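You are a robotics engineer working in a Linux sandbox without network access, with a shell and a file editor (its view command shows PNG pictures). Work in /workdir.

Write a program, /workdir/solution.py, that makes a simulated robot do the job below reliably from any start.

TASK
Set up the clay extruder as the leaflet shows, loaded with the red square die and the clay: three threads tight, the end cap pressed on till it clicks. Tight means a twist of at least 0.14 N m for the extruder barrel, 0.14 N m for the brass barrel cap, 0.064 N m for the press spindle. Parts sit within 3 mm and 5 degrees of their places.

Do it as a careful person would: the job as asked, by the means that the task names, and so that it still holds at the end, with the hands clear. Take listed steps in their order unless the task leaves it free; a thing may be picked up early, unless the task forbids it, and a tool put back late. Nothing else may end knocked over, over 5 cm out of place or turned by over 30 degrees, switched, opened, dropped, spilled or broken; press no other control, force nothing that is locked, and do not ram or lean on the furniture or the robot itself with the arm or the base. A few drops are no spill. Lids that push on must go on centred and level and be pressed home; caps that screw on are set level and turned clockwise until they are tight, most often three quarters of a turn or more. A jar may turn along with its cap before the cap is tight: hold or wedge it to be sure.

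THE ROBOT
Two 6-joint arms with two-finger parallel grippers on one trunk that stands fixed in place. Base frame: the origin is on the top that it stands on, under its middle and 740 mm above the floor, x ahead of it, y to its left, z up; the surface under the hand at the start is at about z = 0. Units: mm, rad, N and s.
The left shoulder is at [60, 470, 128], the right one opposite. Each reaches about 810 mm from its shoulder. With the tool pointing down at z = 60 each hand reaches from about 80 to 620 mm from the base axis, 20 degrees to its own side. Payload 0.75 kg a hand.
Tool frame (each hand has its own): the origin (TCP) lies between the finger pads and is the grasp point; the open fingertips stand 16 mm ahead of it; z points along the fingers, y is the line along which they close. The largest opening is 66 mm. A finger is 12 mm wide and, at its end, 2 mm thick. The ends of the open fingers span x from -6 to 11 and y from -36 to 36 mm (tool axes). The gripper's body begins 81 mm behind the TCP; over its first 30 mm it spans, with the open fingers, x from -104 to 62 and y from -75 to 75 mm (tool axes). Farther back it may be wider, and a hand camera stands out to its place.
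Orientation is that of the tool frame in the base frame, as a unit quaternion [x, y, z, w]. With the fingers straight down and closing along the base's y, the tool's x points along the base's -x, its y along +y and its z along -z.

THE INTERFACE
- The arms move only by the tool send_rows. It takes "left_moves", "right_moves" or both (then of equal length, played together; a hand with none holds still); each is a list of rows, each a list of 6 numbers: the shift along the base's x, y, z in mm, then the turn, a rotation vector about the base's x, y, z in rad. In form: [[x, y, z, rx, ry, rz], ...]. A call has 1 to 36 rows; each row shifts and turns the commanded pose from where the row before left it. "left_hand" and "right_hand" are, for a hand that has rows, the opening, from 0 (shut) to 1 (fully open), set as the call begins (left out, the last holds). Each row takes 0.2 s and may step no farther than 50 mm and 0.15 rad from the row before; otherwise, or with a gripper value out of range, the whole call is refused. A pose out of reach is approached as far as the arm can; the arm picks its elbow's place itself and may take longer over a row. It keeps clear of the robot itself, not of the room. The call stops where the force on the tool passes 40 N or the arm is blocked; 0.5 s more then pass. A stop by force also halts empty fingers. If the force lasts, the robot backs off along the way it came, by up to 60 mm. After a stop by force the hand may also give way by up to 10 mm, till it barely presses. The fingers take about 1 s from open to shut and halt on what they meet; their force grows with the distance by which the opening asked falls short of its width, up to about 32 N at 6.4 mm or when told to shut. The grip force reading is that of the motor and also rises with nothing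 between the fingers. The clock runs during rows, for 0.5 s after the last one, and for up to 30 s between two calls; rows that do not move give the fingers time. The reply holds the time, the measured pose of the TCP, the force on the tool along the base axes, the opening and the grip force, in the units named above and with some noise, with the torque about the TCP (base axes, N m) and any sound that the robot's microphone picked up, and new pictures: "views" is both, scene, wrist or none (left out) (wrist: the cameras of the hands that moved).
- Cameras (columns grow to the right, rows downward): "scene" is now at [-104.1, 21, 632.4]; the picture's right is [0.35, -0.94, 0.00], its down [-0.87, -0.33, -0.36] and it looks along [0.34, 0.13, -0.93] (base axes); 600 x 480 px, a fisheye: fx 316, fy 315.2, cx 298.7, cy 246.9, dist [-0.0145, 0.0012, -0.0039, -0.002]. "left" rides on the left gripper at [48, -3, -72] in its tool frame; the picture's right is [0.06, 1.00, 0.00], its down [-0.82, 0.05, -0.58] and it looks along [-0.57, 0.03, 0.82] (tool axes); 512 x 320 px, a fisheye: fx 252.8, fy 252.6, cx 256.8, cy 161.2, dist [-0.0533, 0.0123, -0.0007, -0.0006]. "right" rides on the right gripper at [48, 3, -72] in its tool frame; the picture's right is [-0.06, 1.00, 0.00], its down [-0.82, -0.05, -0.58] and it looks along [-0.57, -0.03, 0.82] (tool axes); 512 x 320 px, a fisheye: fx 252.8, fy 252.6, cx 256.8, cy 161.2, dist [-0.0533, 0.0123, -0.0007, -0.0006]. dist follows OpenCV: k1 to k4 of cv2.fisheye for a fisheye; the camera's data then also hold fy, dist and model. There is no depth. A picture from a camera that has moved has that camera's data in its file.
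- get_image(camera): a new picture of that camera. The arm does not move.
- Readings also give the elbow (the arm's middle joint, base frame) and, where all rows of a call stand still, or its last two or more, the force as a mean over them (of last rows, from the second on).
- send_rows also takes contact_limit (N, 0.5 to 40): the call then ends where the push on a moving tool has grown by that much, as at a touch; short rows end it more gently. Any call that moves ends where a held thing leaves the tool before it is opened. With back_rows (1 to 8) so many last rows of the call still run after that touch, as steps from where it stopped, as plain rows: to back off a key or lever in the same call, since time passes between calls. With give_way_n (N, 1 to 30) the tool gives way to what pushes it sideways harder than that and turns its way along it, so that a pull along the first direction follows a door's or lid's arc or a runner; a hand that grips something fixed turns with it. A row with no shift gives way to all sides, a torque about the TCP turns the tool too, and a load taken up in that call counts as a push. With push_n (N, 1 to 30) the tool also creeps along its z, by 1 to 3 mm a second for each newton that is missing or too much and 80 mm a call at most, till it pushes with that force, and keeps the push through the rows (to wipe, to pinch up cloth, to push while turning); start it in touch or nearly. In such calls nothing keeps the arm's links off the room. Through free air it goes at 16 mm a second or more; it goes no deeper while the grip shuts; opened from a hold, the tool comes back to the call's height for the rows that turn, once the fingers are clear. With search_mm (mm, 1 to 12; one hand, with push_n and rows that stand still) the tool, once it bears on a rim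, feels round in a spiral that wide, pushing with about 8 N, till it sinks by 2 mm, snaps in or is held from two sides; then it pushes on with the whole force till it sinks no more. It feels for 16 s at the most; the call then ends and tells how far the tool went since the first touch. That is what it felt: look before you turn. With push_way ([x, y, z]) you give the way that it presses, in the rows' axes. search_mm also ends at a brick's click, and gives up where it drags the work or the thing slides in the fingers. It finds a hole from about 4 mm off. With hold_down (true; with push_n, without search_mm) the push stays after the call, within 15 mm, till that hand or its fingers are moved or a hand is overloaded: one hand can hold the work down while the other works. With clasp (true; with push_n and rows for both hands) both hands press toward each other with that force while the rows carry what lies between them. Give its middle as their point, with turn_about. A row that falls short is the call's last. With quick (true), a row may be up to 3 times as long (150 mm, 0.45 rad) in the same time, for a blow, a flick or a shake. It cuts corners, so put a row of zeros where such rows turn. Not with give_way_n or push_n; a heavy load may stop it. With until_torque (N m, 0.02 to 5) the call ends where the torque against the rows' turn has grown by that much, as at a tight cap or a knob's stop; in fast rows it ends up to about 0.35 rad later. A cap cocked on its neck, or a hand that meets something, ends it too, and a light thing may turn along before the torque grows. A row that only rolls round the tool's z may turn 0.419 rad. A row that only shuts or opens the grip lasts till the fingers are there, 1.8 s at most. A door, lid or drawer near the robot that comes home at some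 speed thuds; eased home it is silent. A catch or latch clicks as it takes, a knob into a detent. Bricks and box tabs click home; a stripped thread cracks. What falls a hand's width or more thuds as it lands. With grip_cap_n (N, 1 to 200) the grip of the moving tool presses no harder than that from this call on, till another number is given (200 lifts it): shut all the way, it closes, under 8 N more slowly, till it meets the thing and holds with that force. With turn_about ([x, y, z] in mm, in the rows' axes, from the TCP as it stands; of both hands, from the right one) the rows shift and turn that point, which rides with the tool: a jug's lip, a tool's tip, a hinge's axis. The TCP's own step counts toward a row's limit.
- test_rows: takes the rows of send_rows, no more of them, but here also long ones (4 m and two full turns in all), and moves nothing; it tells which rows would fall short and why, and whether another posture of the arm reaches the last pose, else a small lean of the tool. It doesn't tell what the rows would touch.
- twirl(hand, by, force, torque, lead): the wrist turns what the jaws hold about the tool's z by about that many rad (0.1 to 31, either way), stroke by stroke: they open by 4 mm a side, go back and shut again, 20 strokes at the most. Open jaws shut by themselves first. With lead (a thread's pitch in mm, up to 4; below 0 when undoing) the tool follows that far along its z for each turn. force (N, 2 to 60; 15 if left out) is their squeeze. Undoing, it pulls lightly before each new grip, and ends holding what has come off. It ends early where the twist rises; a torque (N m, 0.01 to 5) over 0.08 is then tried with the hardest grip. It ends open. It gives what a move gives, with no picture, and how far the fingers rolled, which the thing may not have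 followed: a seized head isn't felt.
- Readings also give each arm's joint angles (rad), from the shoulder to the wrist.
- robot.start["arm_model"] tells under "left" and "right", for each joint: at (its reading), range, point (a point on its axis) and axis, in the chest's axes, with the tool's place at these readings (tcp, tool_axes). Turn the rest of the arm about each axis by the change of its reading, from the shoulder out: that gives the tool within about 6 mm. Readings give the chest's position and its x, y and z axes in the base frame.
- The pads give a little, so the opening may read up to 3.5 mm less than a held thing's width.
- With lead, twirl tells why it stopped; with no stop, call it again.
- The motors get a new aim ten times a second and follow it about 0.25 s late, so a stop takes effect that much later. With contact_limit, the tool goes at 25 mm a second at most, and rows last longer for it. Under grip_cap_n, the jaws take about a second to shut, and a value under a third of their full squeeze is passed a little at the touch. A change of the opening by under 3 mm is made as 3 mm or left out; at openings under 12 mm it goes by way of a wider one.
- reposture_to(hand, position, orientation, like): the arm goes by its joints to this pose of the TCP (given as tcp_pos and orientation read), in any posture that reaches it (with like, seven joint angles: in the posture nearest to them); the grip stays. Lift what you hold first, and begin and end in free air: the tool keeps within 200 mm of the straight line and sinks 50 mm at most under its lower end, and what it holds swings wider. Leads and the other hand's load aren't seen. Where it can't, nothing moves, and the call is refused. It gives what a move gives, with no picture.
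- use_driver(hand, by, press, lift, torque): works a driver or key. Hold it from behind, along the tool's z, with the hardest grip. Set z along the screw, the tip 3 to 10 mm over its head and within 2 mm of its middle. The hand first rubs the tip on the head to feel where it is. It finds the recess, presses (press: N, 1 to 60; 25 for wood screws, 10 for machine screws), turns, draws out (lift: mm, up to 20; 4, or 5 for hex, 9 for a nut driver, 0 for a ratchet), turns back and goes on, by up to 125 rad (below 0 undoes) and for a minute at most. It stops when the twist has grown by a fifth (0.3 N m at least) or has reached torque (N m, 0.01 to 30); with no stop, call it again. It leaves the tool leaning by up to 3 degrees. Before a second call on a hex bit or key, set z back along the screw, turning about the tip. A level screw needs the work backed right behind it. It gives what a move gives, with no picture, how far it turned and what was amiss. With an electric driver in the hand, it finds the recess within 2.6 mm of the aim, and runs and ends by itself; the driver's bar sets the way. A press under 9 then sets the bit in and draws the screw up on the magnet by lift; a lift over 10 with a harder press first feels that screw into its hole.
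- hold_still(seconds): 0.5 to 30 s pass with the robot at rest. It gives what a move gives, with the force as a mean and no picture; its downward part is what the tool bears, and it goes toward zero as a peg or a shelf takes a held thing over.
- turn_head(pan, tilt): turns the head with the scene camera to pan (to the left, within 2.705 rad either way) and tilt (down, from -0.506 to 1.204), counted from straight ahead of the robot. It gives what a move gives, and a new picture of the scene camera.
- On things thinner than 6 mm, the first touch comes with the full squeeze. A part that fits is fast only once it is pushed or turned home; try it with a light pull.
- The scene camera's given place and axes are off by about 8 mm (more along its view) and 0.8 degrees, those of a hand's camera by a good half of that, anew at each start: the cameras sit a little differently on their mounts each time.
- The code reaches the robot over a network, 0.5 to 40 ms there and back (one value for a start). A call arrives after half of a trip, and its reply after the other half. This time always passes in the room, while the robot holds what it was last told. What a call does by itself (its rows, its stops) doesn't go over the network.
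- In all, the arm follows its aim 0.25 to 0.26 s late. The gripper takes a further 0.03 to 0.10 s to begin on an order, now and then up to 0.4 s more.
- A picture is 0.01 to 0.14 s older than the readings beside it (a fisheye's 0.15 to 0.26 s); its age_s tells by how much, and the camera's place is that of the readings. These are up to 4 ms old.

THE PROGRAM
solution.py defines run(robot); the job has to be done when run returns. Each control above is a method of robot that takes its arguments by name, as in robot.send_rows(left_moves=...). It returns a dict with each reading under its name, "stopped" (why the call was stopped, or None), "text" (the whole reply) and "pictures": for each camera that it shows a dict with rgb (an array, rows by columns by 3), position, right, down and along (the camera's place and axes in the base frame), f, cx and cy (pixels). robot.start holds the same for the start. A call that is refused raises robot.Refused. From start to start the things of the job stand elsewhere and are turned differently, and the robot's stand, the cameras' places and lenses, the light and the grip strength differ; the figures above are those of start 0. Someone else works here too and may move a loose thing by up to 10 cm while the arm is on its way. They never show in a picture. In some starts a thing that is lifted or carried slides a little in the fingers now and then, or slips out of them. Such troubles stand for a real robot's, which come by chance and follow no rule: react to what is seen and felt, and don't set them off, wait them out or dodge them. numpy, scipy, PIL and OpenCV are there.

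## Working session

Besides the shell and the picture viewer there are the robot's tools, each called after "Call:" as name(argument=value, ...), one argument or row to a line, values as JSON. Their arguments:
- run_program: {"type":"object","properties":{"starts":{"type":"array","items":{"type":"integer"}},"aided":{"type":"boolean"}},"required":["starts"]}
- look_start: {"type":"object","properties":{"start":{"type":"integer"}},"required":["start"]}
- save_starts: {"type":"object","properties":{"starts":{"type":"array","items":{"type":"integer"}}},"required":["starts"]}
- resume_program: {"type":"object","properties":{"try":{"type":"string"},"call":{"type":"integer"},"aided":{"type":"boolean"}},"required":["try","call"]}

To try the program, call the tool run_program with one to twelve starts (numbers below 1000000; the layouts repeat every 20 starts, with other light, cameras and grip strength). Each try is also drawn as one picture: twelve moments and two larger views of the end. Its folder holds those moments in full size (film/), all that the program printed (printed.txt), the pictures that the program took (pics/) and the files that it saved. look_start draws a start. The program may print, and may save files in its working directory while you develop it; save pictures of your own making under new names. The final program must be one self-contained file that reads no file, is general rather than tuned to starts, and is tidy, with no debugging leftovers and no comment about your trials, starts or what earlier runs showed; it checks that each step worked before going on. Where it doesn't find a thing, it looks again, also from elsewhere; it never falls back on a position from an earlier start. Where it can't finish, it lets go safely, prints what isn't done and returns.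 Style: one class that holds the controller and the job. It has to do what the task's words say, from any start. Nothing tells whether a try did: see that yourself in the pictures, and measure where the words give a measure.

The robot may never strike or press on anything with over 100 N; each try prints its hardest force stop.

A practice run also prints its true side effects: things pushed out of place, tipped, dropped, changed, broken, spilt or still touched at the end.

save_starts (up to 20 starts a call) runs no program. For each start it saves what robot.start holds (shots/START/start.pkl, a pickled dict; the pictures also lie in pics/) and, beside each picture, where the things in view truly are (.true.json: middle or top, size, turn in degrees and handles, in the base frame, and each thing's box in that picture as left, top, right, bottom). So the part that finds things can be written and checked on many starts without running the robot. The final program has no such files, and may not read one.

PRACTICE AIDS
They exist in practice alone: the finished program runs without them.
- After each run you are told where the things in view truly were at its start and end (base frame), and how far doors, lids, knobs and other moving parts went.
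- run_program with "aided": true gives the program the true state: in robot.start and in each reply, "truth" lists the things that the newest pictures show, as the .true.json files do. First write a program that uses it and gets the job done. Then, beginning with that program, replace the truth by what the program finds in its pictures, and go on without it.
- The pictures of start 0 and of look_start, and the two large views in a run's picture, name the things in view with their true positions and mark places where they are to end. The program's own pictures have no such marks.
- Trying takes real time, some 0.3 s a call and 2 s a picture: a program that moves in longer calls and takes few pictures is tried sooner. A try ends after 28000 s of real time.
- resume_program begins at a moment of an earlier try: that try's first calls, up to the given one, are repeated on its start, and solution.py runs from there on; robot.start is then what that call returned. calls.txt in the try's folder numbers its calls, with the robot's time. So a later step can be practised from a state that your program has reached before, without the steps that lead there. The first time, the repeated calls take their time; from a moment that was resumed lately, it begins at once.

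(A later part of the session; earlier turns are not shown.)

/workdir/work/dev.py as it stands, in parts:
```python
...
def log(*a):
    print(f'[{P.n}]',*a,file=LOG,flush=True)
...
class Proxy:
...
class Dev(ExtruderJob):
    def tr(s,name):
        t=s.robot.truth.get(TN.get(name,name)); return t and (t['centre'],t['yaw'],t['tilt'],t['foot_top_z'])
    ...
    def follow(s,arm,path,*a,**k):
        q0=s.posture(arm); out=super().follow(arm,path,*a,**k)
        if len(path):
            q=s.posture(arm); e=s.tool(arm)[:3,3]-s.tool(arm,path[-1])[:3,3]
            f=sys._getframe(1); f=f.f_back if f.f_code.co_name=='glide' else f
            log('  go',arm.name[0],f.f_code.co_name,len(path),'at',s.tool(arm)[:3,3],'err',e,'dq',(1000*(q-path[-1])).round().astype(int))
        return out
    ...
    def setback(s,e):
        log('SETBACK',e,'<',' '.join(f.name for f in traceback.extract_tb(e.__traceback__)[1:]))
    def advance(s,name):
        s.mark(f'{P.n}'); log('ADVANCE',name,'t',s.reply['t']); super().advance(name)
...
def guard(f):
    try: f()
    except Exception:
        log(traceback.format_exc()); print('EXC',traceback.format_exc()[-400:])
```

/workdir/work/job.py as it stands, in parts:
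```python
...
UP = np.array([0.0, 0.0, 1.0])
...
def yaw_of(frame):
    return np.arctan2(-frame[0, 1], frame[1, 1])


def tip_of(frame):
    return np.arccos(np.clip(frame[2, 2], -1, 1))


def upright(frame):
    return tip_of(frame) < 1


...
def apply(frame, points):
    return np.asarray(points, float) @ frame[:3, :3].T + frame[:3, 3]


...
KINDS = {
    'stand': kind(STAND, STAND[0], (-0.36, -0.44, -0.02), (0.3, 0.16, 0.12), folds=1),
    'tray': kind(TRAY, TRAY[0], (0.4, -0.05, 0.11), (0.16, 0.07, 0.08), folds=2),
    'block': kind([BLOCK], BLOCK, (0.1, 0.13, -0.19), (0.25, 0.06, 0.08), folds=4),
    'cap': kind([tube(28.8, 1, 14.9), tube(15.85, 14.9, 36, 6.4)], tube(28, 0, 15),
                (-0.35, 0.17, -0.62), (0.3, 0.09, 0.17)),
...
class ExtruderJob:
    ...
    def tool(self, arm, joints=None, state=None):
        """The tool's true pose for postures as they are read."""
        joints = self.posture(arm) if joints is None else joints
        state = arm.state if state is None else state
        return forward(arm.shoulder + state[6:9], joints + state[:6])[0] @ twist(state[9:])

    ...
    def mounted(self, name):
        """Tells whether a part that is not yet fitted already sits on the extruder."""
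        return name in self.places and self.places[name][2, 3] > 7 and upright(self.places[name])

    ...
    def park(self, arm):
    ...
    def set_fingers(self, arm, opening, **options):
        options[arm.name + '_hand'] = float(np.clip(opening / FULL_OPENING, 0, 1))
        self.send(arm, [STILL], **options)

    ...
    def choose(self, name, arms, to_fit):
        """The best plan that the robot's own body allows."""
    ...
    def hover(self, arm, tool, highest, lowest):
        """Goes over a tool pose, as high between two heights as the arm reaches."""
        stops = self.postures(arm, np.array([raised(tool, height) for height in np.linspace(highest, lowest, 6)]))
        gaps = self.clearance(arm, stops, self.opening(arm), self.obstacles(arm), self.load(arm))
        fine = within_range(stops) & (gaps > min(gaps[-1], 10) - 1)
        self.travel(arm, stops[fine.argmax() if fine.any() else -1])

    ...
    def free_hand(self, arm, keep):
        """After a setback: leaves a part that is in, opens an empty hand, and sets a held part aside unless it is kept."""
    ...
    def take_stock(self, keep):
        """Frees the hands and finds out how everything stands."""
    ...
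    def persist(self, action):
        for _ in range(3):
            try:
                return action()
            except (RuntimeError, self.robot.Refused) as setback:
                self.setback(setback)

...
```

View /workdir/work/a.png

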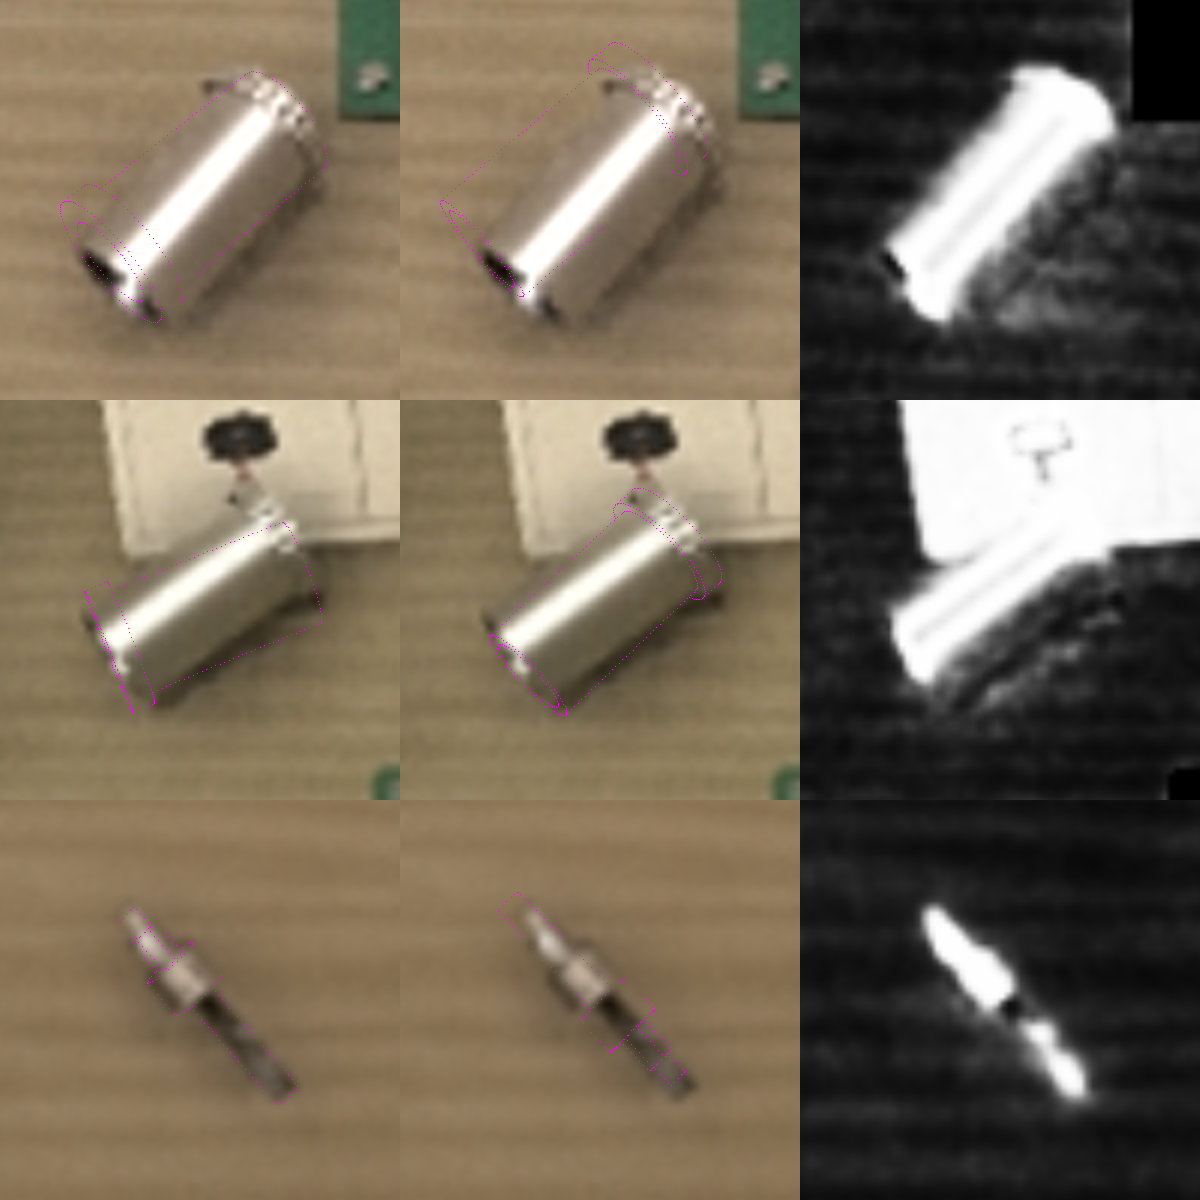

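```bash
cd /workdir/runs; for d in 02[6-9]_* 03*_start*; do [ -f $d/log.txt ] && awk -v d=$d '/TOOK/{t=$3" "$4} /SETBACK.*left the tool/{s=$0; sub(/.*</,"",s); print d, t, s}' $d/log.txt; done 2>/dev/null | cut -c1-130; ls -d 02[6-9]_* 03*_start* | wc -l; grep -c SLID 03*_start*/log.txt | awk -F: '{printf "%s:%s ", substr($1,10,3), $2}'
```

```text
027_start100 barrel left  take_stock free_hand set_aside carry hover travel glide
027_start103 barrel left  take_stock free_hand set_aside carry hover travel glide
027_start109 die left  take_stock free_hand set_aside carry hover travel glide
027_start110 clay left  advance advance bring carry hover travel glide
027_start111 barrel left  advance advance bring carry hover travel glide
030_start103 tray left  advance advance bring carry hover travel glide
030_start103 tray left  advance advance bring carry hover travel glide
030_start103 spindle left  take_stock free_hand set_aside carry hover travel glide
030_start103 spindle left  take_stock free_hand set_aside carry hover travel glide
030_start108 barrel left  advance advance bring carry hover travel glide
030_start108 barrel left  take_stock free_hand set_aside carry hover travel glide
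030_start108 barrel left  advance advance bring carry hover travel glide
030_start108 barrel left  advance advance bring carry hover travel glide
030_start110 clay left  advance advance bring carry hover travel glide
030_start117 barrel left  advance advance bring carry hover travel glide
030_start117 barrel left  advance advance bring carry hover travel glide
030_start117 barrel left  advance advance bring carry glide
031_start103 cap right  advance advance set_aside carry hover travel glide
031_start110 tray right  advance advance deliver bring carry hover travel glide
032_start120 clay right  advance advance pick rise glide
032_start120 clay right  advance advance pick rise glide
032_start122 barrel right  advance advance deliver bring carry hover travel glide
032_start127 spindle right  advance advance pick rise glide
032_start131 barrel left  advance advance deliver bring carry hover travel glide
51
103:7 104:4 108:4 110:10 112:9 113:1 114:1 115:3 116:11 117:12 118:4 119:10 101:1 102:0 103:2 105:4 107:1 108:0 109:0 110:1 111:2 113:1 114:0 115:2 120:1 121:1 122:2 123:0 124:0 125:1 126:4 127:3 128:1 129:0 130:4 131:3 
```

```bash
cd /workdir/work; cat >> dev.py <<'E'
class Drop(Dev):
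    """dev test: lets parts fall on their way, then runs the normal recovery till they stand again"""
    armed=None
    def glide(s,arm,path,ease=1):
        if s.armed and arm.held==s.armed and sys._getframe(1).f_code.co_name=='travel':
            s.armed=None; k=max(1,int(len(path)*s.rng.uniform(.25,.8)))
            s.follow(arm,path[:k]); log('DROP',arm.held,'at',(s.tool(arm)@arm.grip)[:3,3])
            s.follow(arm,path[k:k+3],**{arm.name+'_hand':1.0}); s.reply=s.robot.hold_still(seconds=2); s.set_fingers(arm,0)
            raise RuntimeError('dropped on purpose')
        return super().glide(arm,path,ease)
    def survey(s):
        super().survey()
        for n in s.upset:
            w=s.places.get(n); log('UPSET',n,None if w is None else (apply(w,KINDS[n].height/2*UP),round(np.degrees(tip_of(w))),round(np.degrees(yaw_of(w)))),'truth',s.tr(n))
    def examine(s,arm,name,doubt):
        super().examine(arm,name,doubt)
        if name in s.upset:
            w=s.places[name]; log('EXAM',name,apply(w,KINDS[name].height/2*UP),round(np.degrees(tip_of(w))),round(np.degrees(yaw_of(w))),'truth',s.tr(name))
    def recover(s,name,drop=True):
        dropped=not drop
        for attempt in range(9):
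            try:
                if not s.informed:
                    s.take_stock(keep=attempt%3!=2 and name in [a.held for a in s.arms]); s.informed=True
                if name in s.fitted: return
                if dropped and name in s.places and upright(s.places[name]) and not any(a.held for a in s.arms):
                    if name=='spindle' or s.mounted(name): s.examine2(name); return
                    if s.examine2(name): return
                if not dropped: s.armed=name; dropped=True
                s.advance(name)
            except (RuntimeError,s.robot.Refused) as e:
                s.setback(e); s.informed=False
    def examine2(s,name):
        plan=s.choose(name,s.arms,False); s.set_fingers(plan.arm,66)
        s.hover(plan.arm,s.places[name]@plan.grasp,plan.over+55,plan.over); s.examine(plan.arm,name,8)
        return upright(s.places[name])
    def drops(s,names):
        s.rng=np.random.default_rng(int(abs(s.reply['left_tcp_pos'][0]*1000)))
        for name in s.rng.permutation(names).tolist():
            s.recover(name); s.armed=None; log('RESULT',name,s.tr(name)); 
        for arm in s.arms:
            s.persist(lambda: s.free_hand(arm,keep=False)); s.persist(lambda: s.park(arm))
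E
cat > /workdir/solution.py <<'E'
import sys; sys.path.insert(0,'/workdir/work')
from dev import *
def run(robot):
    guard(lambda: Drop(Proxy(robot)).drops(['barrel','clay','spindle','cap','die']))
E
export OMP_NUM_THREADS=1 OPENBLAS_NUM_THREADS=1; (python t_survey.py 0 > s0.txt 2>&1 &) ; python t_survey.py 1 > s1.txt 2>&1; sleep 5; cat s0.txt s1.txt | cut -c1-90 | grep -v "missing \[\] bad {}"
```

```text
32 8s pans 3 missing ['triangle die'] bad {} max 5 leaf [ 6.1 -3.6]
13 7s pans 1 missing [] bad {'clay': array([412.6, 468.8])} max 6 leaf [-5.8 -5.2]
31 7s pans 2 missing [] bad {'triangle die': array([  81.1, -250.8])} max 3 leaf [1.6 1.2]
```

Call:
run_program(
  starts=[0,6,8,12],
  aided=true,
)

```text
start 0: the program ran to its end; ended at 791 s after 393 calls; force stops 0; side effects: ex die round was pushed out of place; picture: runs/033_start0/film.png
truly, at the start (base frame, mm): catch tray middle [354.0, 218.0, 9.0], turned -155.0 degrees; square die middle [488.0, 328.0, 9.0], turned -71.0 degrees; terracotta clay roll middle [33.0, 147.0, 25.0], turned 127.0 degrees; piston middle [124.0, 51.0, 16.0], turned -53.0 degrees; hand wheel middle [221.0, -119.0, 7.0], turned -129.0 degrees; extruder barrel middle [344.0, 399.0, 44.0], turned 6.0 degrees; brass barrel cap middle [275.0, 95.0, 18.0], turned 75.0 degrees; press spindle middle [322.0, -168.0, 51.0], turned -82.0 degrees; end cap middle [205.0, -241.0, 8.0], turned 87.0 degrees; spindle block middle [322.0, -168.0, 16.0], turned -82.0 degrees; round die middle [250.0, 180.0, 9.0], turned -90.0 degrees; triangle die middle [250.0, 320.0, 9.0], turned -90.0 degrees; leaflet middle [610.0, 28.0, 133.0], turned -93.0 degrees
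truly, at the end (base frame, mm): catch tray middle [379.0, 227.0, 9.0], turned -161.0 degrees; square die middle [571.0, 288.0, 9.0], turned -71.0 degrees; terracotta clay roll middle [285.0, 14.0, 26.0], turned 18.0 degrees; piston middle [124.0, 51.0, 16.0], turned -53.0 degrees; hand wheel middle [221.0, -119.0, 7.0], turned -129.0 degrees; extruder barrel middle [120.0, -151.0, 44.0], turned 111.0 degrees; brass barrel cap middle [216.0, 135.0, 18.0], turned 155.0 degrees; press spindle middle [321.0, -169.0, 51.0], turned -125.0 degrees; end cap middle [205.0, -241.0, 8.0], turned 87.0 degrees; triangle die middle [250.0, 320.0, 9.0], turned -90.0 degrees; round die middle [206.0, 264.0, 9.0], turned -97.0 degrees; spindle block middle [321.0, -169.0, 16.0], turned -81.0 degrees

start 6: the program ran to its end; ended at 693 s after 373 calls; force stops 0; side effects: none; picture: runs/033_start6/film.png
truly, at the start (base frame, mm): catch tray middle [339.0, 213.0, 9.0], turned 167.0 degrees; square die middle [193.0, 384.0, 9.0], turned 63.0 degrees; terracotta clay roll middle [237.0, 296.0, 25.0], turned -158.0 degrees; piston middle [95.0, -214.0, 16.0], turned -163.0 degrees; hand wheel middle [199.0, -371.0, 7.0], turned 172.0 degrees; extruder barrel middle [400.0, 18.0, 44.0], turned -86.0 degrees; brass barrel cap middle [235.0, 105.0, 18.0], turned -162.0 degrees; press spindle middle [237.0, -160.0, 51.0], turned -93.0 degrees; end cap middle [230.0, -242.0, 8.0], turned -150.0 degrees; spindle block middle [237.0, -160.0, 16.0], turned -93.0 degrees; leaflet middle [554.0, 16.0, 133.0], turned -92.0 degrees; round die middle [150.0, 180.0, 9.0], turned -90.0 degrees; triangle die middle [150.0, 320.0, 9.0], turned -90.0 degrees
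truly, at the end (base frame, mm): catch tray middle [340.0, 216.0, 9.0], turned 166.0 degrees; square die middle [302.0, 140.0, 9.0], turned 1.0 degrees; terracotta clay roll middle [275.0, 189.0, 25.0], turned -180.0 degrees; piston middle [95.0, -214.0, 16.0], turned -163.0 degrees; hand wheel middle [199.0, -371.0, 7.0], turned 172.0 degrees; extruder barrel middle [376.0, -105.0, 44.0], turned 161.0 degrees; brass barrel cap middle [391.0, -314.0, 18.0], turned 159.0 degrees; press spindle middle [471.0, -251.0, 10.0], turned -71.0 degrees; end cap middle [230.0, -242.0, 8.0], turned -150.0 degrees; triangle die middle [150.0, 320.0, 9.0], turned -90.0 degrees; spindle block middle [237.0, -161.0, 16.0], turned -93.0 degrees; round die middle [150.0, 180.0, 9.0], turned -90.0 degrees; celadon glaze jar middle [610.0, 480.0, 43.0], turned -110.0 degrees

start 8: the program ran to its end; ended at 515 s after 283 calls; force stops 0; side effects: none; picture: runs/033_start8/film.png
truly, at the start (base frame, mm): catch tray middle [271.0, 225.0, 9.0], turned -16.0 degrees; square die middle [112.0, 350.0, 9.0], turned -125.0 degrees; terracotta clay roll middle [34.0, 114.0, 25.0], turned -25.0 degrees; piston middle [107.0, 203.0, 16.0], turned -167.0 degrees; hand wheel middle [117.0, -265.0, 7.0], turned 73.0 degrees; extruder barrel middle [308.0, 449.0, 44.0], turned -176.0 degrees; brass barrel cap middle [347.0, -136.0, 18.0], turned 127.0 degrees; press spindle middle [231.0, -104.0, 51.0], turned -90.0 degrees; end cap middle [51.0, -104.0, 8.0], turned -13.0 degrees; leaflet middle [526.0, 95.0, 133.0], turned -86.0 degrees; spindle block middle [231.0, -104.0, 16.0], turned -90.0 degrees; round die middle [150.0, 280.0, 9.0], turned -90.0 degrees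; triangle die middle [150.0, 420.0, 9.0], turned -90.0 degrees
truly, at the end (base frame, mm): catch tray middle [271.0, 225.0, 9.0], turned -16.0 degrees; square die middle [118.0, -52.0, 9.0], turned -93.0 degrees; terracotta clay roll middle [121.0, 72.0, 25.0], turned -13.0 degrees; piston middle [107.0, 203.0, 16.0], turned -167.0 degrees; hand wheel middle [117.0, -265.0, 7.0], turned 73.0 degrees; extruder barrel middle [326.0, 196.0, 44.0], turned -168.0 degrees; brass barrel cap middle [314.0, -90.0, 18.0], turned 140.0 degrees; press spindle middle [244.0, 24.0, 53.0], turned -19.0 degrees; end cap middle [51.0, -104.0, 8.0], turned -13.0 degrees; triangle die middle [150.0, 420.0, 9.0], turned -90.0 degrees; round die middle [150.0, 280.0, 9.0], turned -90.0 degrees; spindle block middle [231.0, -103.0, 16.0], turned -90.0 degrees; leaflet middle [526.0, 95.0, 133.0], turned -86.0 degrees; celadon glaze jar middle [610.0, 580.0, 43.0], turned -110.0 degrees

start 12: the program ran to its end; ended at 588 s after 327 calls; force stops 0; side effects: none; picture: runs/033_start12/film.png
truly, at the start (base frame, mm): catch tray middle [199.0, 175.0, 9.0], turned -89.0 degrees; square die middle [-26.0, 134.0, 9.0], turned -45.0 degrees; terracotta clay roll middle [368.0, 217.0, 25.0], turned 88.0 degrees; piston middle [334.0, -210.0, 16.0], turned 96.0 degrees; hand wheel middle [382.0, -100.0, 7.0], turned -177.0 degrees; extruder barrel middle [73.0, 98.0, 44.0], turned 97.0 degrees; brass barrel cap middle [40.0, -250.0, 18.0], turned 80.0 degrees; press spindle middle [185.0, -84.0, 51.0], turned -102.0 degrees; end cap middle [191.0, -329.0, 8.0], turned -41.0 degrees; leaflet middle [503.0, 179.0, 133.0], turned -88.0 degrees; spindle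 block middle [185.0, -84.0, 16.0], turned -102.0 degrees; round die middle [150.0, 280.0, 9.0], turned -90.0 degrees; triangle die middle [150.0, 420.0, 9.0], turned -90.0 degrees
truly, at the end (base frame, mm): catch tray middle [199.0, 175.0, 9.0], turned -89.0 degrees; square die middle [47.0, 184.0, 9.0], turned -34.0 degrees; terracotta clay roll middle [348.0, 159.0, 25.0], turned 85.0 degrees; piston middle [334.0, -210.0, 16.0], turned 96.0 degrees; hand wheel middle [382.0, -100.0, 7.0], turned -177.0 degrees; extruder barrel middle [55.0, 77.0, 26.0], turned 87.0 degrees; brass barrel cap middle [40.0, -250.0, 18.0], turned 80.0 degrees; press spindle middle [189.0, -77.0, 41.0], turned 137.0 degrees; end cap middle [191.0, -329.0, 8.0], turned -41.0 degrees; triangle die middle [150.0, 420.0, 9.0], turned -90.0 degrees; round die middle [150.0, 280.0, 9.0], turned -90.0 degrees; leaflet middle [503.0, 179.0, 133.0], turned -88.0 degrees; spindle block middle [185.0, -83.0, 16.0], turned -102.0 degrees; celadon glaze jar middle [610.0, 580.0, 43.0], turned -110.0 degrees
```

```bash
cd /workdir/work; P='SETBACK|DROP|UPSET|EXAM|RESULT|TOOK|LOWER|Trace' W=175 ./sm 033 0 6 | sed -E 's/ open [0-9.]+ grip [0-9.]+//; s/\.0([],])/\1/g; s/, \[[-0-9., ]+\]\)/)/'
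```

```text
== 0
[53] TOOK barrel left fit at [345.8 414.4 0. ] tilt 0.26 ([344, 399, 44], 6, 0)
[56] DROP barrel at [429.1 227.7 81.1]
[59] SETBACK dropped on purpose < adv deliver bring carry hover travel glide
[66] UPSET barrel (array([413.8, 302.2, 25.5]), 94, -71) truth ([409, 279, 26], 14, 93)
[70] EXAM barrel [544.7 202.1 25.7] 93 86 truth ([409, 279, 26], 14, 93)
[70] SETBACK the barrel cannot be gripped where it stands < adv pick take take choose
[77] UPSET barrel (array([413.5, 302. , 25.5]), 94, -71) truth ([409, 279, 26], 14, 93)
[81] EXAM barrel [124.6 409.6 26. ] 93 55 truth ([409, 279, 26], 14, 93)
[81] SETBACK the barrel cannot be gripped where it stands < adv pick take take choose
[88] UPSET barrel (array([413.5, 301.8, 25.5]), 94, -71) truth ([409, 279, 26], 14, 93)
[92] EXAM barrel [413.2 294.1 26.1] 93 103 truth ([409, 279, 26], 14, 93)
[96] EXAM barrel [413.5 294.5 26.5] 93 103 truth ([409, 279, 26], 14, 93)
[101] TOOK barrel left fit at [421.9 251.3 28.5] tilt 0.30 ([408, 278, 26], 14, 93)
[110] LOWER barrel True 2 [-230.2 -126.5 10.2] lean 16 ([111, -157, 49], 112, 14)
[118] EXAM barrel [ 131.4 -140.1 44. ] 0 0 truth ([120, -151, 44], 111, 0)
[118] RESULT barrel ([120, -151, 44], 111, 0)
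[127] SETBACK the die is not where it was < adv pick take take examine examine
[134] UPSET barrel (array([ 131.4, -140.1, 44. ]), 0, 0) truth ([120, -151, 44], 111, 0)
[134] UPSET die (array([576.8, 310.8, 9. ]), 0, 0) truth ([571, 288, 9], -71, 0)
[138] EXAM die [575.3 307.1 9. ] 0 20 truth ([571, 288, 9], -71, 0)
[138] RESULT die ([571, 288, 9], -71, 0)
[157] TOOK clay right fit at [ 41. 155.5 0. ] tilt 0.38 ([33, 147, 25], 127, 0)
[160] DROP clay at [273.6 74.3 128.6]
[163] SETBACK dropped on purpose < adv deliver bring carry hover travel glide
[174] UPSET barrel (array([ 131.4, -140.1, 44. ]), 0, 0) truth ([120, -151, 44], 111, 0)
[174] UPSET clay None truth ([284, 15, 26], 6, 90)
[174] UPSET die (array([575.3, 307.1, 9. ]), 0, 20) truth ([571, 288, 9], -71, 0)
[181] SETBACK the clay is not where it was < adv pick take take examine examine
[192] UPSET barrel (array([ 131.4, -140.1, 44. ]), 0, 0) truth ([120, -151, 44], 111, 0)
[192] UPSET clay None truth ([284, 15, 26], 6, 90)
[192] UPSET die (array([575.3, 307.1, 9. ]), 0, 20) truth ([571, 288, 9], -71, 0)
[194] SETBACK the clay cannot be gripped where it stands < adv pick take take choose
[201] UPSET barrel (array([ 131.4, -140.1, 44. ]), 0, 0) truth ([120, -151, 44], 111, 0)
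[201] UPSET clay (array([297. , 57.7, 17.5]), 90, 170) truth ([284, 15, 26], 6, 90)
[201] UPSET die (array([575.3, 307.1, 9. ]), 0, 20) truth ([571, 288, 9], -71, 0)
[201] SETBACK the clay cannot be gripped where it stands < adv pick take take choose
[207] UPSET barrel (array([ 131.4, -140.1, 44. ]), 0, 0) truth ([120, -151, 44], 111, 0)
[207] UPSET clay (array([297. , 57.7, 17.5]), 90, 170) truth ([284, 15, 26], 6, 90)
[207] UPSET die (array([575.3, 307.1, 9. ]), 0, 20) truth ([571, 288, 9], -71, 0)
[207] SETBACK the clay cannot be gripped where it stands < adv pick take take choose
[213] UPSET barrel (array([ 131.4, -140.1, 44. ]), 0, 0) truth ([120, -151, 44], 111, 0)
[213] UPSET clay (array([297. , 57.7, 17.5]), 90, 170) truth ([284, 15, 26], 6, 90)
[213] UPSET die (array([575.3, 307.1, 9. ]), 0, 20) truth ([571, 288, 9], -71, 0)
[213] SETBACK the clay cannot be gripped where it stands < adv pick take take choose
[219] UPSET barrel (array([ 131.4, -140.1, 44. ]), 0, 0) truth ([120, -151, 44], 111, 0)
[219] UPSET clay (array([297. , 57.7, 17.5]), 90, 170) truth ([284, 15, 26], 6, 90)
[219] UPSET die (array([575.3, 307.1, 9. ]), 0, 20) truth ([571, 288, 9], -71, 0)
[219] SETBACK the clay cannot be gripped where it stands < adv pick take take choose
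[225] UPSET barrel (array([ 131.4, -140.1, 44. ]), 0, 0) truth ([120, -151, 44], 111, 0)
[225] UPSET clay (array([297. , 57.7, 17.5]), 90, 170) truth ([284, 15, 26], 6, 90)
[225] UPSET die (array([575.3, 307.1, 9. ]), 0, 20) truth ([571, 288, 9], -71, 0)
[225] SETBACK the clay cannot be gripped where it stands < adv pick take take choose
[231] UPSET barrel (array([ 131.4, -140.1, 44. ]), 0, 0) truth ([120, -151, 44], 111, 0)
[231] UPSET clay (array([297. , 57.7, 17.5]), 90, 170) truth ([284, 15, 26], 6, 90)
[231] UPSET die (array([575.3, 307.1, 9. ]), 0, 20) truth ([571, 288, 9], -71, 0)
[231] SETBACK the clay cannot be gripped where it stands < adv pick take take choose
[231] RESULT clay ([284, 15, 26], 6, 90)
[237] UPSET barrel (array([ 131.4, -140.1, 44. ]), 0, 0) truth ([120, -151, 44], 111, 0)
[237] UPSET clay (array([297. , 57.7, 17.5]), 90, 170) truth ([284, 15, 26], 6, 90)
[237] UPSET die (array([575.3, 307.1, 9. ]), 0, 20) truth ([571, 288, 9], -71, 0)
[251] TOOK cap right fit at [284. 107.2 0. ] tilt 0.39 ([276, 95, 18], 76, 0)
[254] DROP cap at [324.6 65.9 77.6]
[257] SETBACK dropped on purpose < adv deliver bring carry hover travel glide
[264] UPSET barrel (array([ 131.4, -140.1, 44. ]), 0, 0) truth ([120, -151, 44], 111, 0)
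[264] UPSET cap (array([319.7, 223.5, 23. ]), 121, -173) truth ([324, 204, 23], 132, 121)
[264] UPSET clay (array([297. , 57.7, 17.5]), 90, 170) truth ([285, 14, 26], 18, 90)
[264] UPSET die (array([575.3, 307.1, 9. ]), 0, 20) truth ([571, 288, 9], -71, 0)
[268] SETBACK the cap is not where it was < adv pick take take examine examine
[275] UPSET barrel (array([ 131.4, -140.1, 44. ]), 0, 0) truth ([120, -151, 44], 111, 0)
[275] UPSET cap (array([319.5, 224.2, 23. ]), 121, -173) truth ([324, 204, 23], 132, 121)
[275] UPSET clay (array([297. , 57.7, 17.5]), 90, 170) truth ([285, 14, 26], 18, 90)
[275] UPSET die (array([575.3, 307.1, 9. ]), 0, 20) truth ([571, 288, 9], -71, 0)
[279] EXAM cap [330.6 219.5 23.1] 121 -109 truth ([324, 204, 23], 132, 121)
[283] EXAM cap [330.1 219.8 23.4] 121 -110 truth ([324, 204, 23], 132, 121)
[289] TOOK cap left fit at [335.5 234.3 32.5] tilt 0.55 ([324, 204, 23], 131, 121)
[296] LOWER cap True 1 [-142.5 151.1 21. ] lean 48 ([195, 126, 33], 139, 47)
[303] EXAM cap [222.4 148.4 18. ] 0 0 truth ([216, 135, 18], 155, 0)
[303] RESULT cap ([216, 135, 18], 155, 0)
[322] TOOK spindle right fit at [ 335.9 -155.2 6. ] tilt 0.38 ([323, -168, 51], -82, 1)
[325] DROP spindle at [364.7 -69.5 121.8]
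[328] SETBACK dropped on purpose < adv deliver bring carry hover travel glide
[335] UPSET die (array([575.3, 307.1, 9. ]), 0, 20) truth ([571, 288, 9], -71, 0)
[335] UPSET barrel (array([ 131.4, -140.1, 44. ]), 0, 0) truth ([120, -151, 44], 111, 0)
[335] UPSET cap (array([222.4, 148.4, 18. ]), 0, 0) truth ([216, 135, 18], 155, 0)
[335] UPSET spindle (array([ 335.4, -157.6, 50.3]), 0, 11) truth ([424, -125, 10], -125, 83)
[335] UPSET clay (array([297. , 57.7, 17.5]), 90, 170) truth ([285, 14, 26], 18, 90)
[339] SETBACK the spindle is not in its block < examine2 examine examine
[346] UPSET die (array([575.3, 307.1, 9. ]), 0, 20) truth ([571, 288, 9], -71, 0)
[346] UPSET barrel (array([ 131.4, -140.1, 44. ]), 0, 0) truth ([120, -151, 44], 111, 0)
[346] UPSET cap (array([222.4, 148.4, 18. ]), 0, 0) truth ([216, 135, 18], 155, 0)
[346] UPSET spindle (array([ 439.2, -108.2, 9.9]), 84, 149) truth ([424, -125, 10], -125, 83)
[346] UPSET clay (array([297. , 57.7, 17.5]), 90, 170) truth ([285, 14, 26], 18, 90)
[350] EXAM spindle [521.2 -79. 10. ] 84 92 truth ([424, -125, 10], -125, 83)
[350] SETBACK the spindle cannot be gripped where it stands < adv pick take take choose
[357] UPSET die (array([575.3, 307.1, 9. ]), 0, 20) truth ([571, 288, 9], -71, 0)
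[357] UPSET barrel (array([ 131.4, -140.1, 44. ]), 0, 0) truth ([120, -151, 44], 111, 0)
[357] UPSET cap (array([222.4, 148.4, 18. ]), 0, 0) truth ([216, 135, 18], 155, 0)
[357] UPSET spindle (array([ 439.4, -108.4, 9.9]), 84, 150) truth ([424, -125, 10], -125, 83)
[357] UPSET clay (array([297. , 57.7, 17.5]), 90, 170) truth ([285, 14, 26], 18, 90)
[361] EXAM spindle [ 436.8 -109.2 9.9] 84 149 truth ([424, -125, 10], -125, 83)
[365] EXAM spindle [ 437. -109.5 10.1] 84 148 truth ([424, -125, 10], -125, 83)
[370] TOOK spindle right fit at [ 473.8 -133.8 5.3] tilt 0.30 ([423, -126, 10], -124, 85)
[381] LOWER spindle True 3 [ -30.6 -149.4 5.9] lean 0 ([321, -170, 50], -125, 0)
[388] EXAM spindle [ 333.5 -155.5 50.3] 0 23 truth ([321, -169, 51], -125, 0)
[388] RESULT spindle ([321, -169, 51], -125, 0)
== 6
[52] TOOK clay left fit at [237. 293.4 0. ] tilt 0.26 ([237, 296, 25], -158, 0)
[55] DROP clay at [281.1 173.4 95. ]
[58] SETBACK dropped on purpose < adv deliver bring carry hover travel glide
[65] UPSET clay (array([277.8, 177.2, 25. ]), 0, 0) truth ([275, 178, 25], -167, 0)
[69] EXAM clay [275.5 175.5 25. ] 0 0 truth ([275, 178, 25], -167, 0)
[69] RESULT clay ([275, 178, 25], -167, 0)
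[83] TOOK cap left fit at [234.9 102.9 -0. ] tilt 0.12 ([235, 105, 18], -162, 0)
[86] DROP cap at [254.8 6.3 139.3]
[89] SETBACK dropped on purpose < adv deliver bring carry hover travel glide
[96] UPSET clay (array([279. , 188.3, 25. ]), 0, 0) truth ([275, 189, 25], -180, 0)
[96] UPSET cap (array([300.3, 129. , 18. ]), 0, 0) truth ([284, 126, 18], 144, 180)
[100] SETBACK the cap is not where it was < examine2 examine examine
[107] UPSET clay (array([279. , 188.3, 25. ]), 0, 0) truth ([275, 189, 25], -180, 0)
[107] UPSET cap (array([279.8, 123.8, 18. ]), 180, 0) truth ([284, 126, 18], 144, 180)
[111] EXAM cap [284.4 123.2 18.5] 180 0 truth ([284, 126, 18], 144, 180)
[115] EXAM cap [284.5 123.4 18.9] 180 0 truth ([284, 126, 18], 144, 180)
[119] TOOK cap left fit at [284.5 123.7 36.9] tilt 0.55 ([284, 126, 18], 144, 180)
[121] SETBACK the left arm was stopped: stopped in row 15 (left hand): the held thing left the tool
[129] UPSET clay (array([279. , 188.3, 25. ]), 0, 0) truth ([275, 189, 25], -180, 0)
[129] UPSET cap (array([409.2, 266.5, 23.1]), 121, 80) truth ([411, 265, 18], 131, 180)
[133] SETBACK the cap is not where it was < adv pick take take examine examine
[140] UPSET clay (array([279. , 188.3, 25. ]), 0, 0) truth ([275, 189, 25], -180, 0)
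[140] UPSET cap (array([406.7, 259.3, 18. ]), 180, 0) truth ([411, 265, 18], 131, 180)
[144] EXAM cap [411.2 262.6 17.8] 180 0 truth ([411, 265, 18], 131, 180)
[148] EXAM cap [411.5 262.7 17.9] 180 0 truth ([411, 265, 18], 131, 180)
[152] TOOK cap left fit at [411.4 263.9 35.9] tilt 0.20 ([411, 266, 18], 132, 180)
[159] LOWER cap True 1 [ 102.3 -144.8 33.1] lean 125 ([359, -178, 23], 57, 125)
[167] EXAM cap [ 382.2 -175.8 22.9] 122 -100 truth ([383, -172, 23], 123, 122)
[171] EXAM cap [ 381.5 -176.3 22.9] 122 -101 truth ([383, -172, 23], 123, 122)
[175] EXAM cap [ 382.3 -177.1 23. ] 122 -100 truth ([383, -172, 23], 123, 122)
[182] TOOK cap right fit at [ 385.2 -162.1 32.5] tilt 0.55 ([383, -173, 23], 124, 122)
[190] LOWER cap True 1 [ 125.5 -292.9 21.9] lean 49 ([363, -316, 33], 159, 46)
[197] EXAM cap [ 389.1 -317.2 18. ] 0 0 truth ([391, -314, 18], 159, 0)
[197] RESULT cap ([391, -314, 18], 159, 0)
[214] TOOK spindle right fit at [ 238.1 -164.6 6. ] tilt 0.13 ([238, -161, 51], -93, 1)
[217] DROP spindle at [256.8 -53.6 159.4]
[220] SETBACK dropped on purpose < adv deliver bring carry hover travel glide
[227] UPSET spindle (array([ 237.2, -164.6, 50.3]), 0, -2) truth ([471, -251, 10], -71, 83)
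[227] UPSET clay (array([279. , 188.3, 25. ]), 0, 0) truth ([275, 189, 25], -180, 0)
[227] UPSET cap (array([ 389.1, -317.2, 18. ]), 0, 0) truth ([391, -314, 18], 159, 0)
[231] SETBACK the spindle is not in its block < examine2 examine examine
[238] UPSET spindle (array([ 466.6, -253. , 10. ]), 84, -33) truth ([471, -251, 10], -71, 83)
[238] UPSET clay (array([279. , 188.3, 25. ]), 0, 0) truth ([275, 189, 25], -180, 0)
[238] UPSET cap (array([ 389.1, -317.2, 18. ]), 0, 0) truth ([391, -314, 18], 159, 0)
[242] EXAM spindle [ 470.4 -254.4 9.9] 84 -33 truth ([471, -251, 10], -71, 83)
[242] SETBACK the spindle cannot be gripped where it stands < adv pick take take choose
[249] UPSET spindle (array([ 470.4, -254.4, 9.9]), 84, -33) truth ([471, -251, 10], -71, 83)
[249] UPSET clay (array([279. , 188.3, 25. ]), 0, 0) truth ([275, 189, 25], -180, 0)
[249] UPSET cap (array([ 389.1, -317.2, 18. ]), 0, 0) truth ([391, -314, 18], 159, 0)
[249] SETBACK the spindle cannot be gripped where it stands < adv pick take take choose
[255] UPSET spindle (array([ 470.4, -254.4, 9.9]), 84, -33) truth ([471, -251, 10], -71, 83)
[255] UPSET clay (array([279. , 188.3, 25. ]), 0, 0) truth ([275, 189, 25], -180, 0)
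[255] UPSET cap (array([ 389.1, -317.2, 18. ]), 0, 0) truth ([391, -314, 18], 159, 0)
[255] SETBACK the spindle cannot be gripped where it stands < adv pick take take choose
[261] UPSET spindle (array([ 470.4, -254.4, 9.9]), 84, -33) truth ([471, -251, 10], -71, 83)
[261] UPSET clay (array([279. , 188.3, 25. ]), 0, 0) truth ([275, 189, 25], -180, 0)
[261] UPSET cap (array([ 389.1, -317.2, 18. ]), 0, 0) truth ([391, -314, 18], 159, 0)
[261] SETBACK the spindle cannot be gripped where it stands < adv pick take take choose
[267] UPSET spindle (array([ 470.4, -254.4, 9.9]), 84, -33) truth ([471, -251, 10], -71, 83)
[267] UPSET clay (array([279. , 188.3, 25. ]), 0, 0) truth ([275, 189, 25], -180, 0)
[267] UPSET cap (array([ 389.1, -317.2, 18. ]), 0, 0) truth ([391, -314, 18], 159, 0)
[267] SETBACK the spindle cannot be gripped where it stands < adv pick take take choose
[273] UPSET spindle (array([ 470.4, -254.4, 9.9]), 84, -33) truth ([471, -251, 10], -71, 83)
[273] UPSET clay (array([279. , 188.3, 25. ]), 0, 0) truth ([275, 189, 25], -180, 0)
[273] UPSET cap (array([ 389.1, -317.2, 18. ]), 0, 0) truth ([391, -314, 18], 159, 0)
[273] SETBACK the spindle cannot be gripped where it stands < adv pick take take choose
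[279] UPSET spindle (array([ 470.4, -254.4, 9.9]), 84, -33) truth ([471, -251, 10], -71, 83)
[279] UPSET clay (array([279. , 188.3, 25. ]), 0, 0) truth ([275, 189, 25], -180, 0)
[279] UPSET cap (array([ 389.1, -317.2, 18. ]), 0, 0) truth ([391, -314, 18], 159, 0)
[279] SETBACK the spindle cannot be gripped where it stands < adv pick take take choose
[279] RESULT spindle ([471, -251, 10], -71, 83)
[285] UPSET spindle (array([ 470.4, -254.4, 9.9]), 84, -33) truth ([471, -251, 10], -71, 83)
[285] UPSET clay (array([279. , 188.3, 25. ]), 0, 0) truth ([275, 189, 25], -180, 0)
[285] UPSET cap (array([ 389.1, -317.2, 18. ]), 0, 0) truth ([391, -314, 18], 159, 0)
[297] TOOK die left fit at [194. 383.3 0. ] tilt 0.01 ([193, 385, 9], 63, 0)
[300] DROP die at [296.2 141.1 111. ]
[303] SETBACK dropped on purpose < adv deliver bring carry hover travel glide
[310] UPSET die (array([302. , 134.3, 9. ]), 0, 0) truth ([300, 136, 9], 1, 0)
[310] UPSET spindle (array([ 470.4, -254.4, 9.9]), 84, -33) truth ([471, -251, 10], -71, 83)
[310] UPSET clay (array([279. , 188.3, 25. ]), 0, 0) truth ([275, 189, 25], -180, 0)
[310] UPSET cap (array([ 389.1, -317.2, 18. ]), 0, 0) truth ([391, -314, 18], 159, 0)
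[314] EXAM die [300.5 133.8 9. ] 0 1 truth ([300, 136, 9], 1, 0)
[314] RESULT die ([300, 136, 9], 1, 0)
[326] TOOK barrel left fit at [400.8 16. 0. ] tilt 0.25 ([401, 18, 44], -85, 0)
[329] DROP barrel at [363. 5.5 90. ]
[332] SETBACK dropped on purpose < adv deliver bring carry hover travel glide
[339] UPSET die (array([300.5, 133.8, 9. ]), 0, 1) truth ([302, 140, 9], 1, 0)
[339] UPSET spindle (array([ 470.4, -254.4, 9.9]), 84, -33) truth ([471, -251, 10], -71, 83)
[339] UPSET clay (array([279. , 188.3, 25. ]), 0, 0) truth ([275, 189, 25], -180, 0)
[339] UPSET cap (array([ 389.1, -317.2, 18. ]), 0, 0) truth ([391, -314, 18], 159, 0)
[339] UPSET barrel (array([328.1, 92.9, 25.6]), 93, -7) truth ([318, 96, 26], 82, 93)
[343] EXAM barrel [318.6 93. 26.8] 92 168 truth ([318, 96, 26], 82, 93)
[347] EXAM barrel [318.5 93.5 27.3] 92 168 truth ([318, 96, 26], 82, 93)
[353] TOOK barrel left fit at [361.4 84. 28.9] tilt 0.55 ([318, 96, 26], 82, 93)
[360] LOWER barrel True 1 [124.8 -85.9 7.6] lean 17 ([382, -120, 50], 162, 17)
[368] EXAM barrel [ 375.1 -108.6 44. ] 0 0 truth ([376, -105, 44], 161, 0)
[368] RESULT barrel ([376, -105, 44], 161, 0)
```

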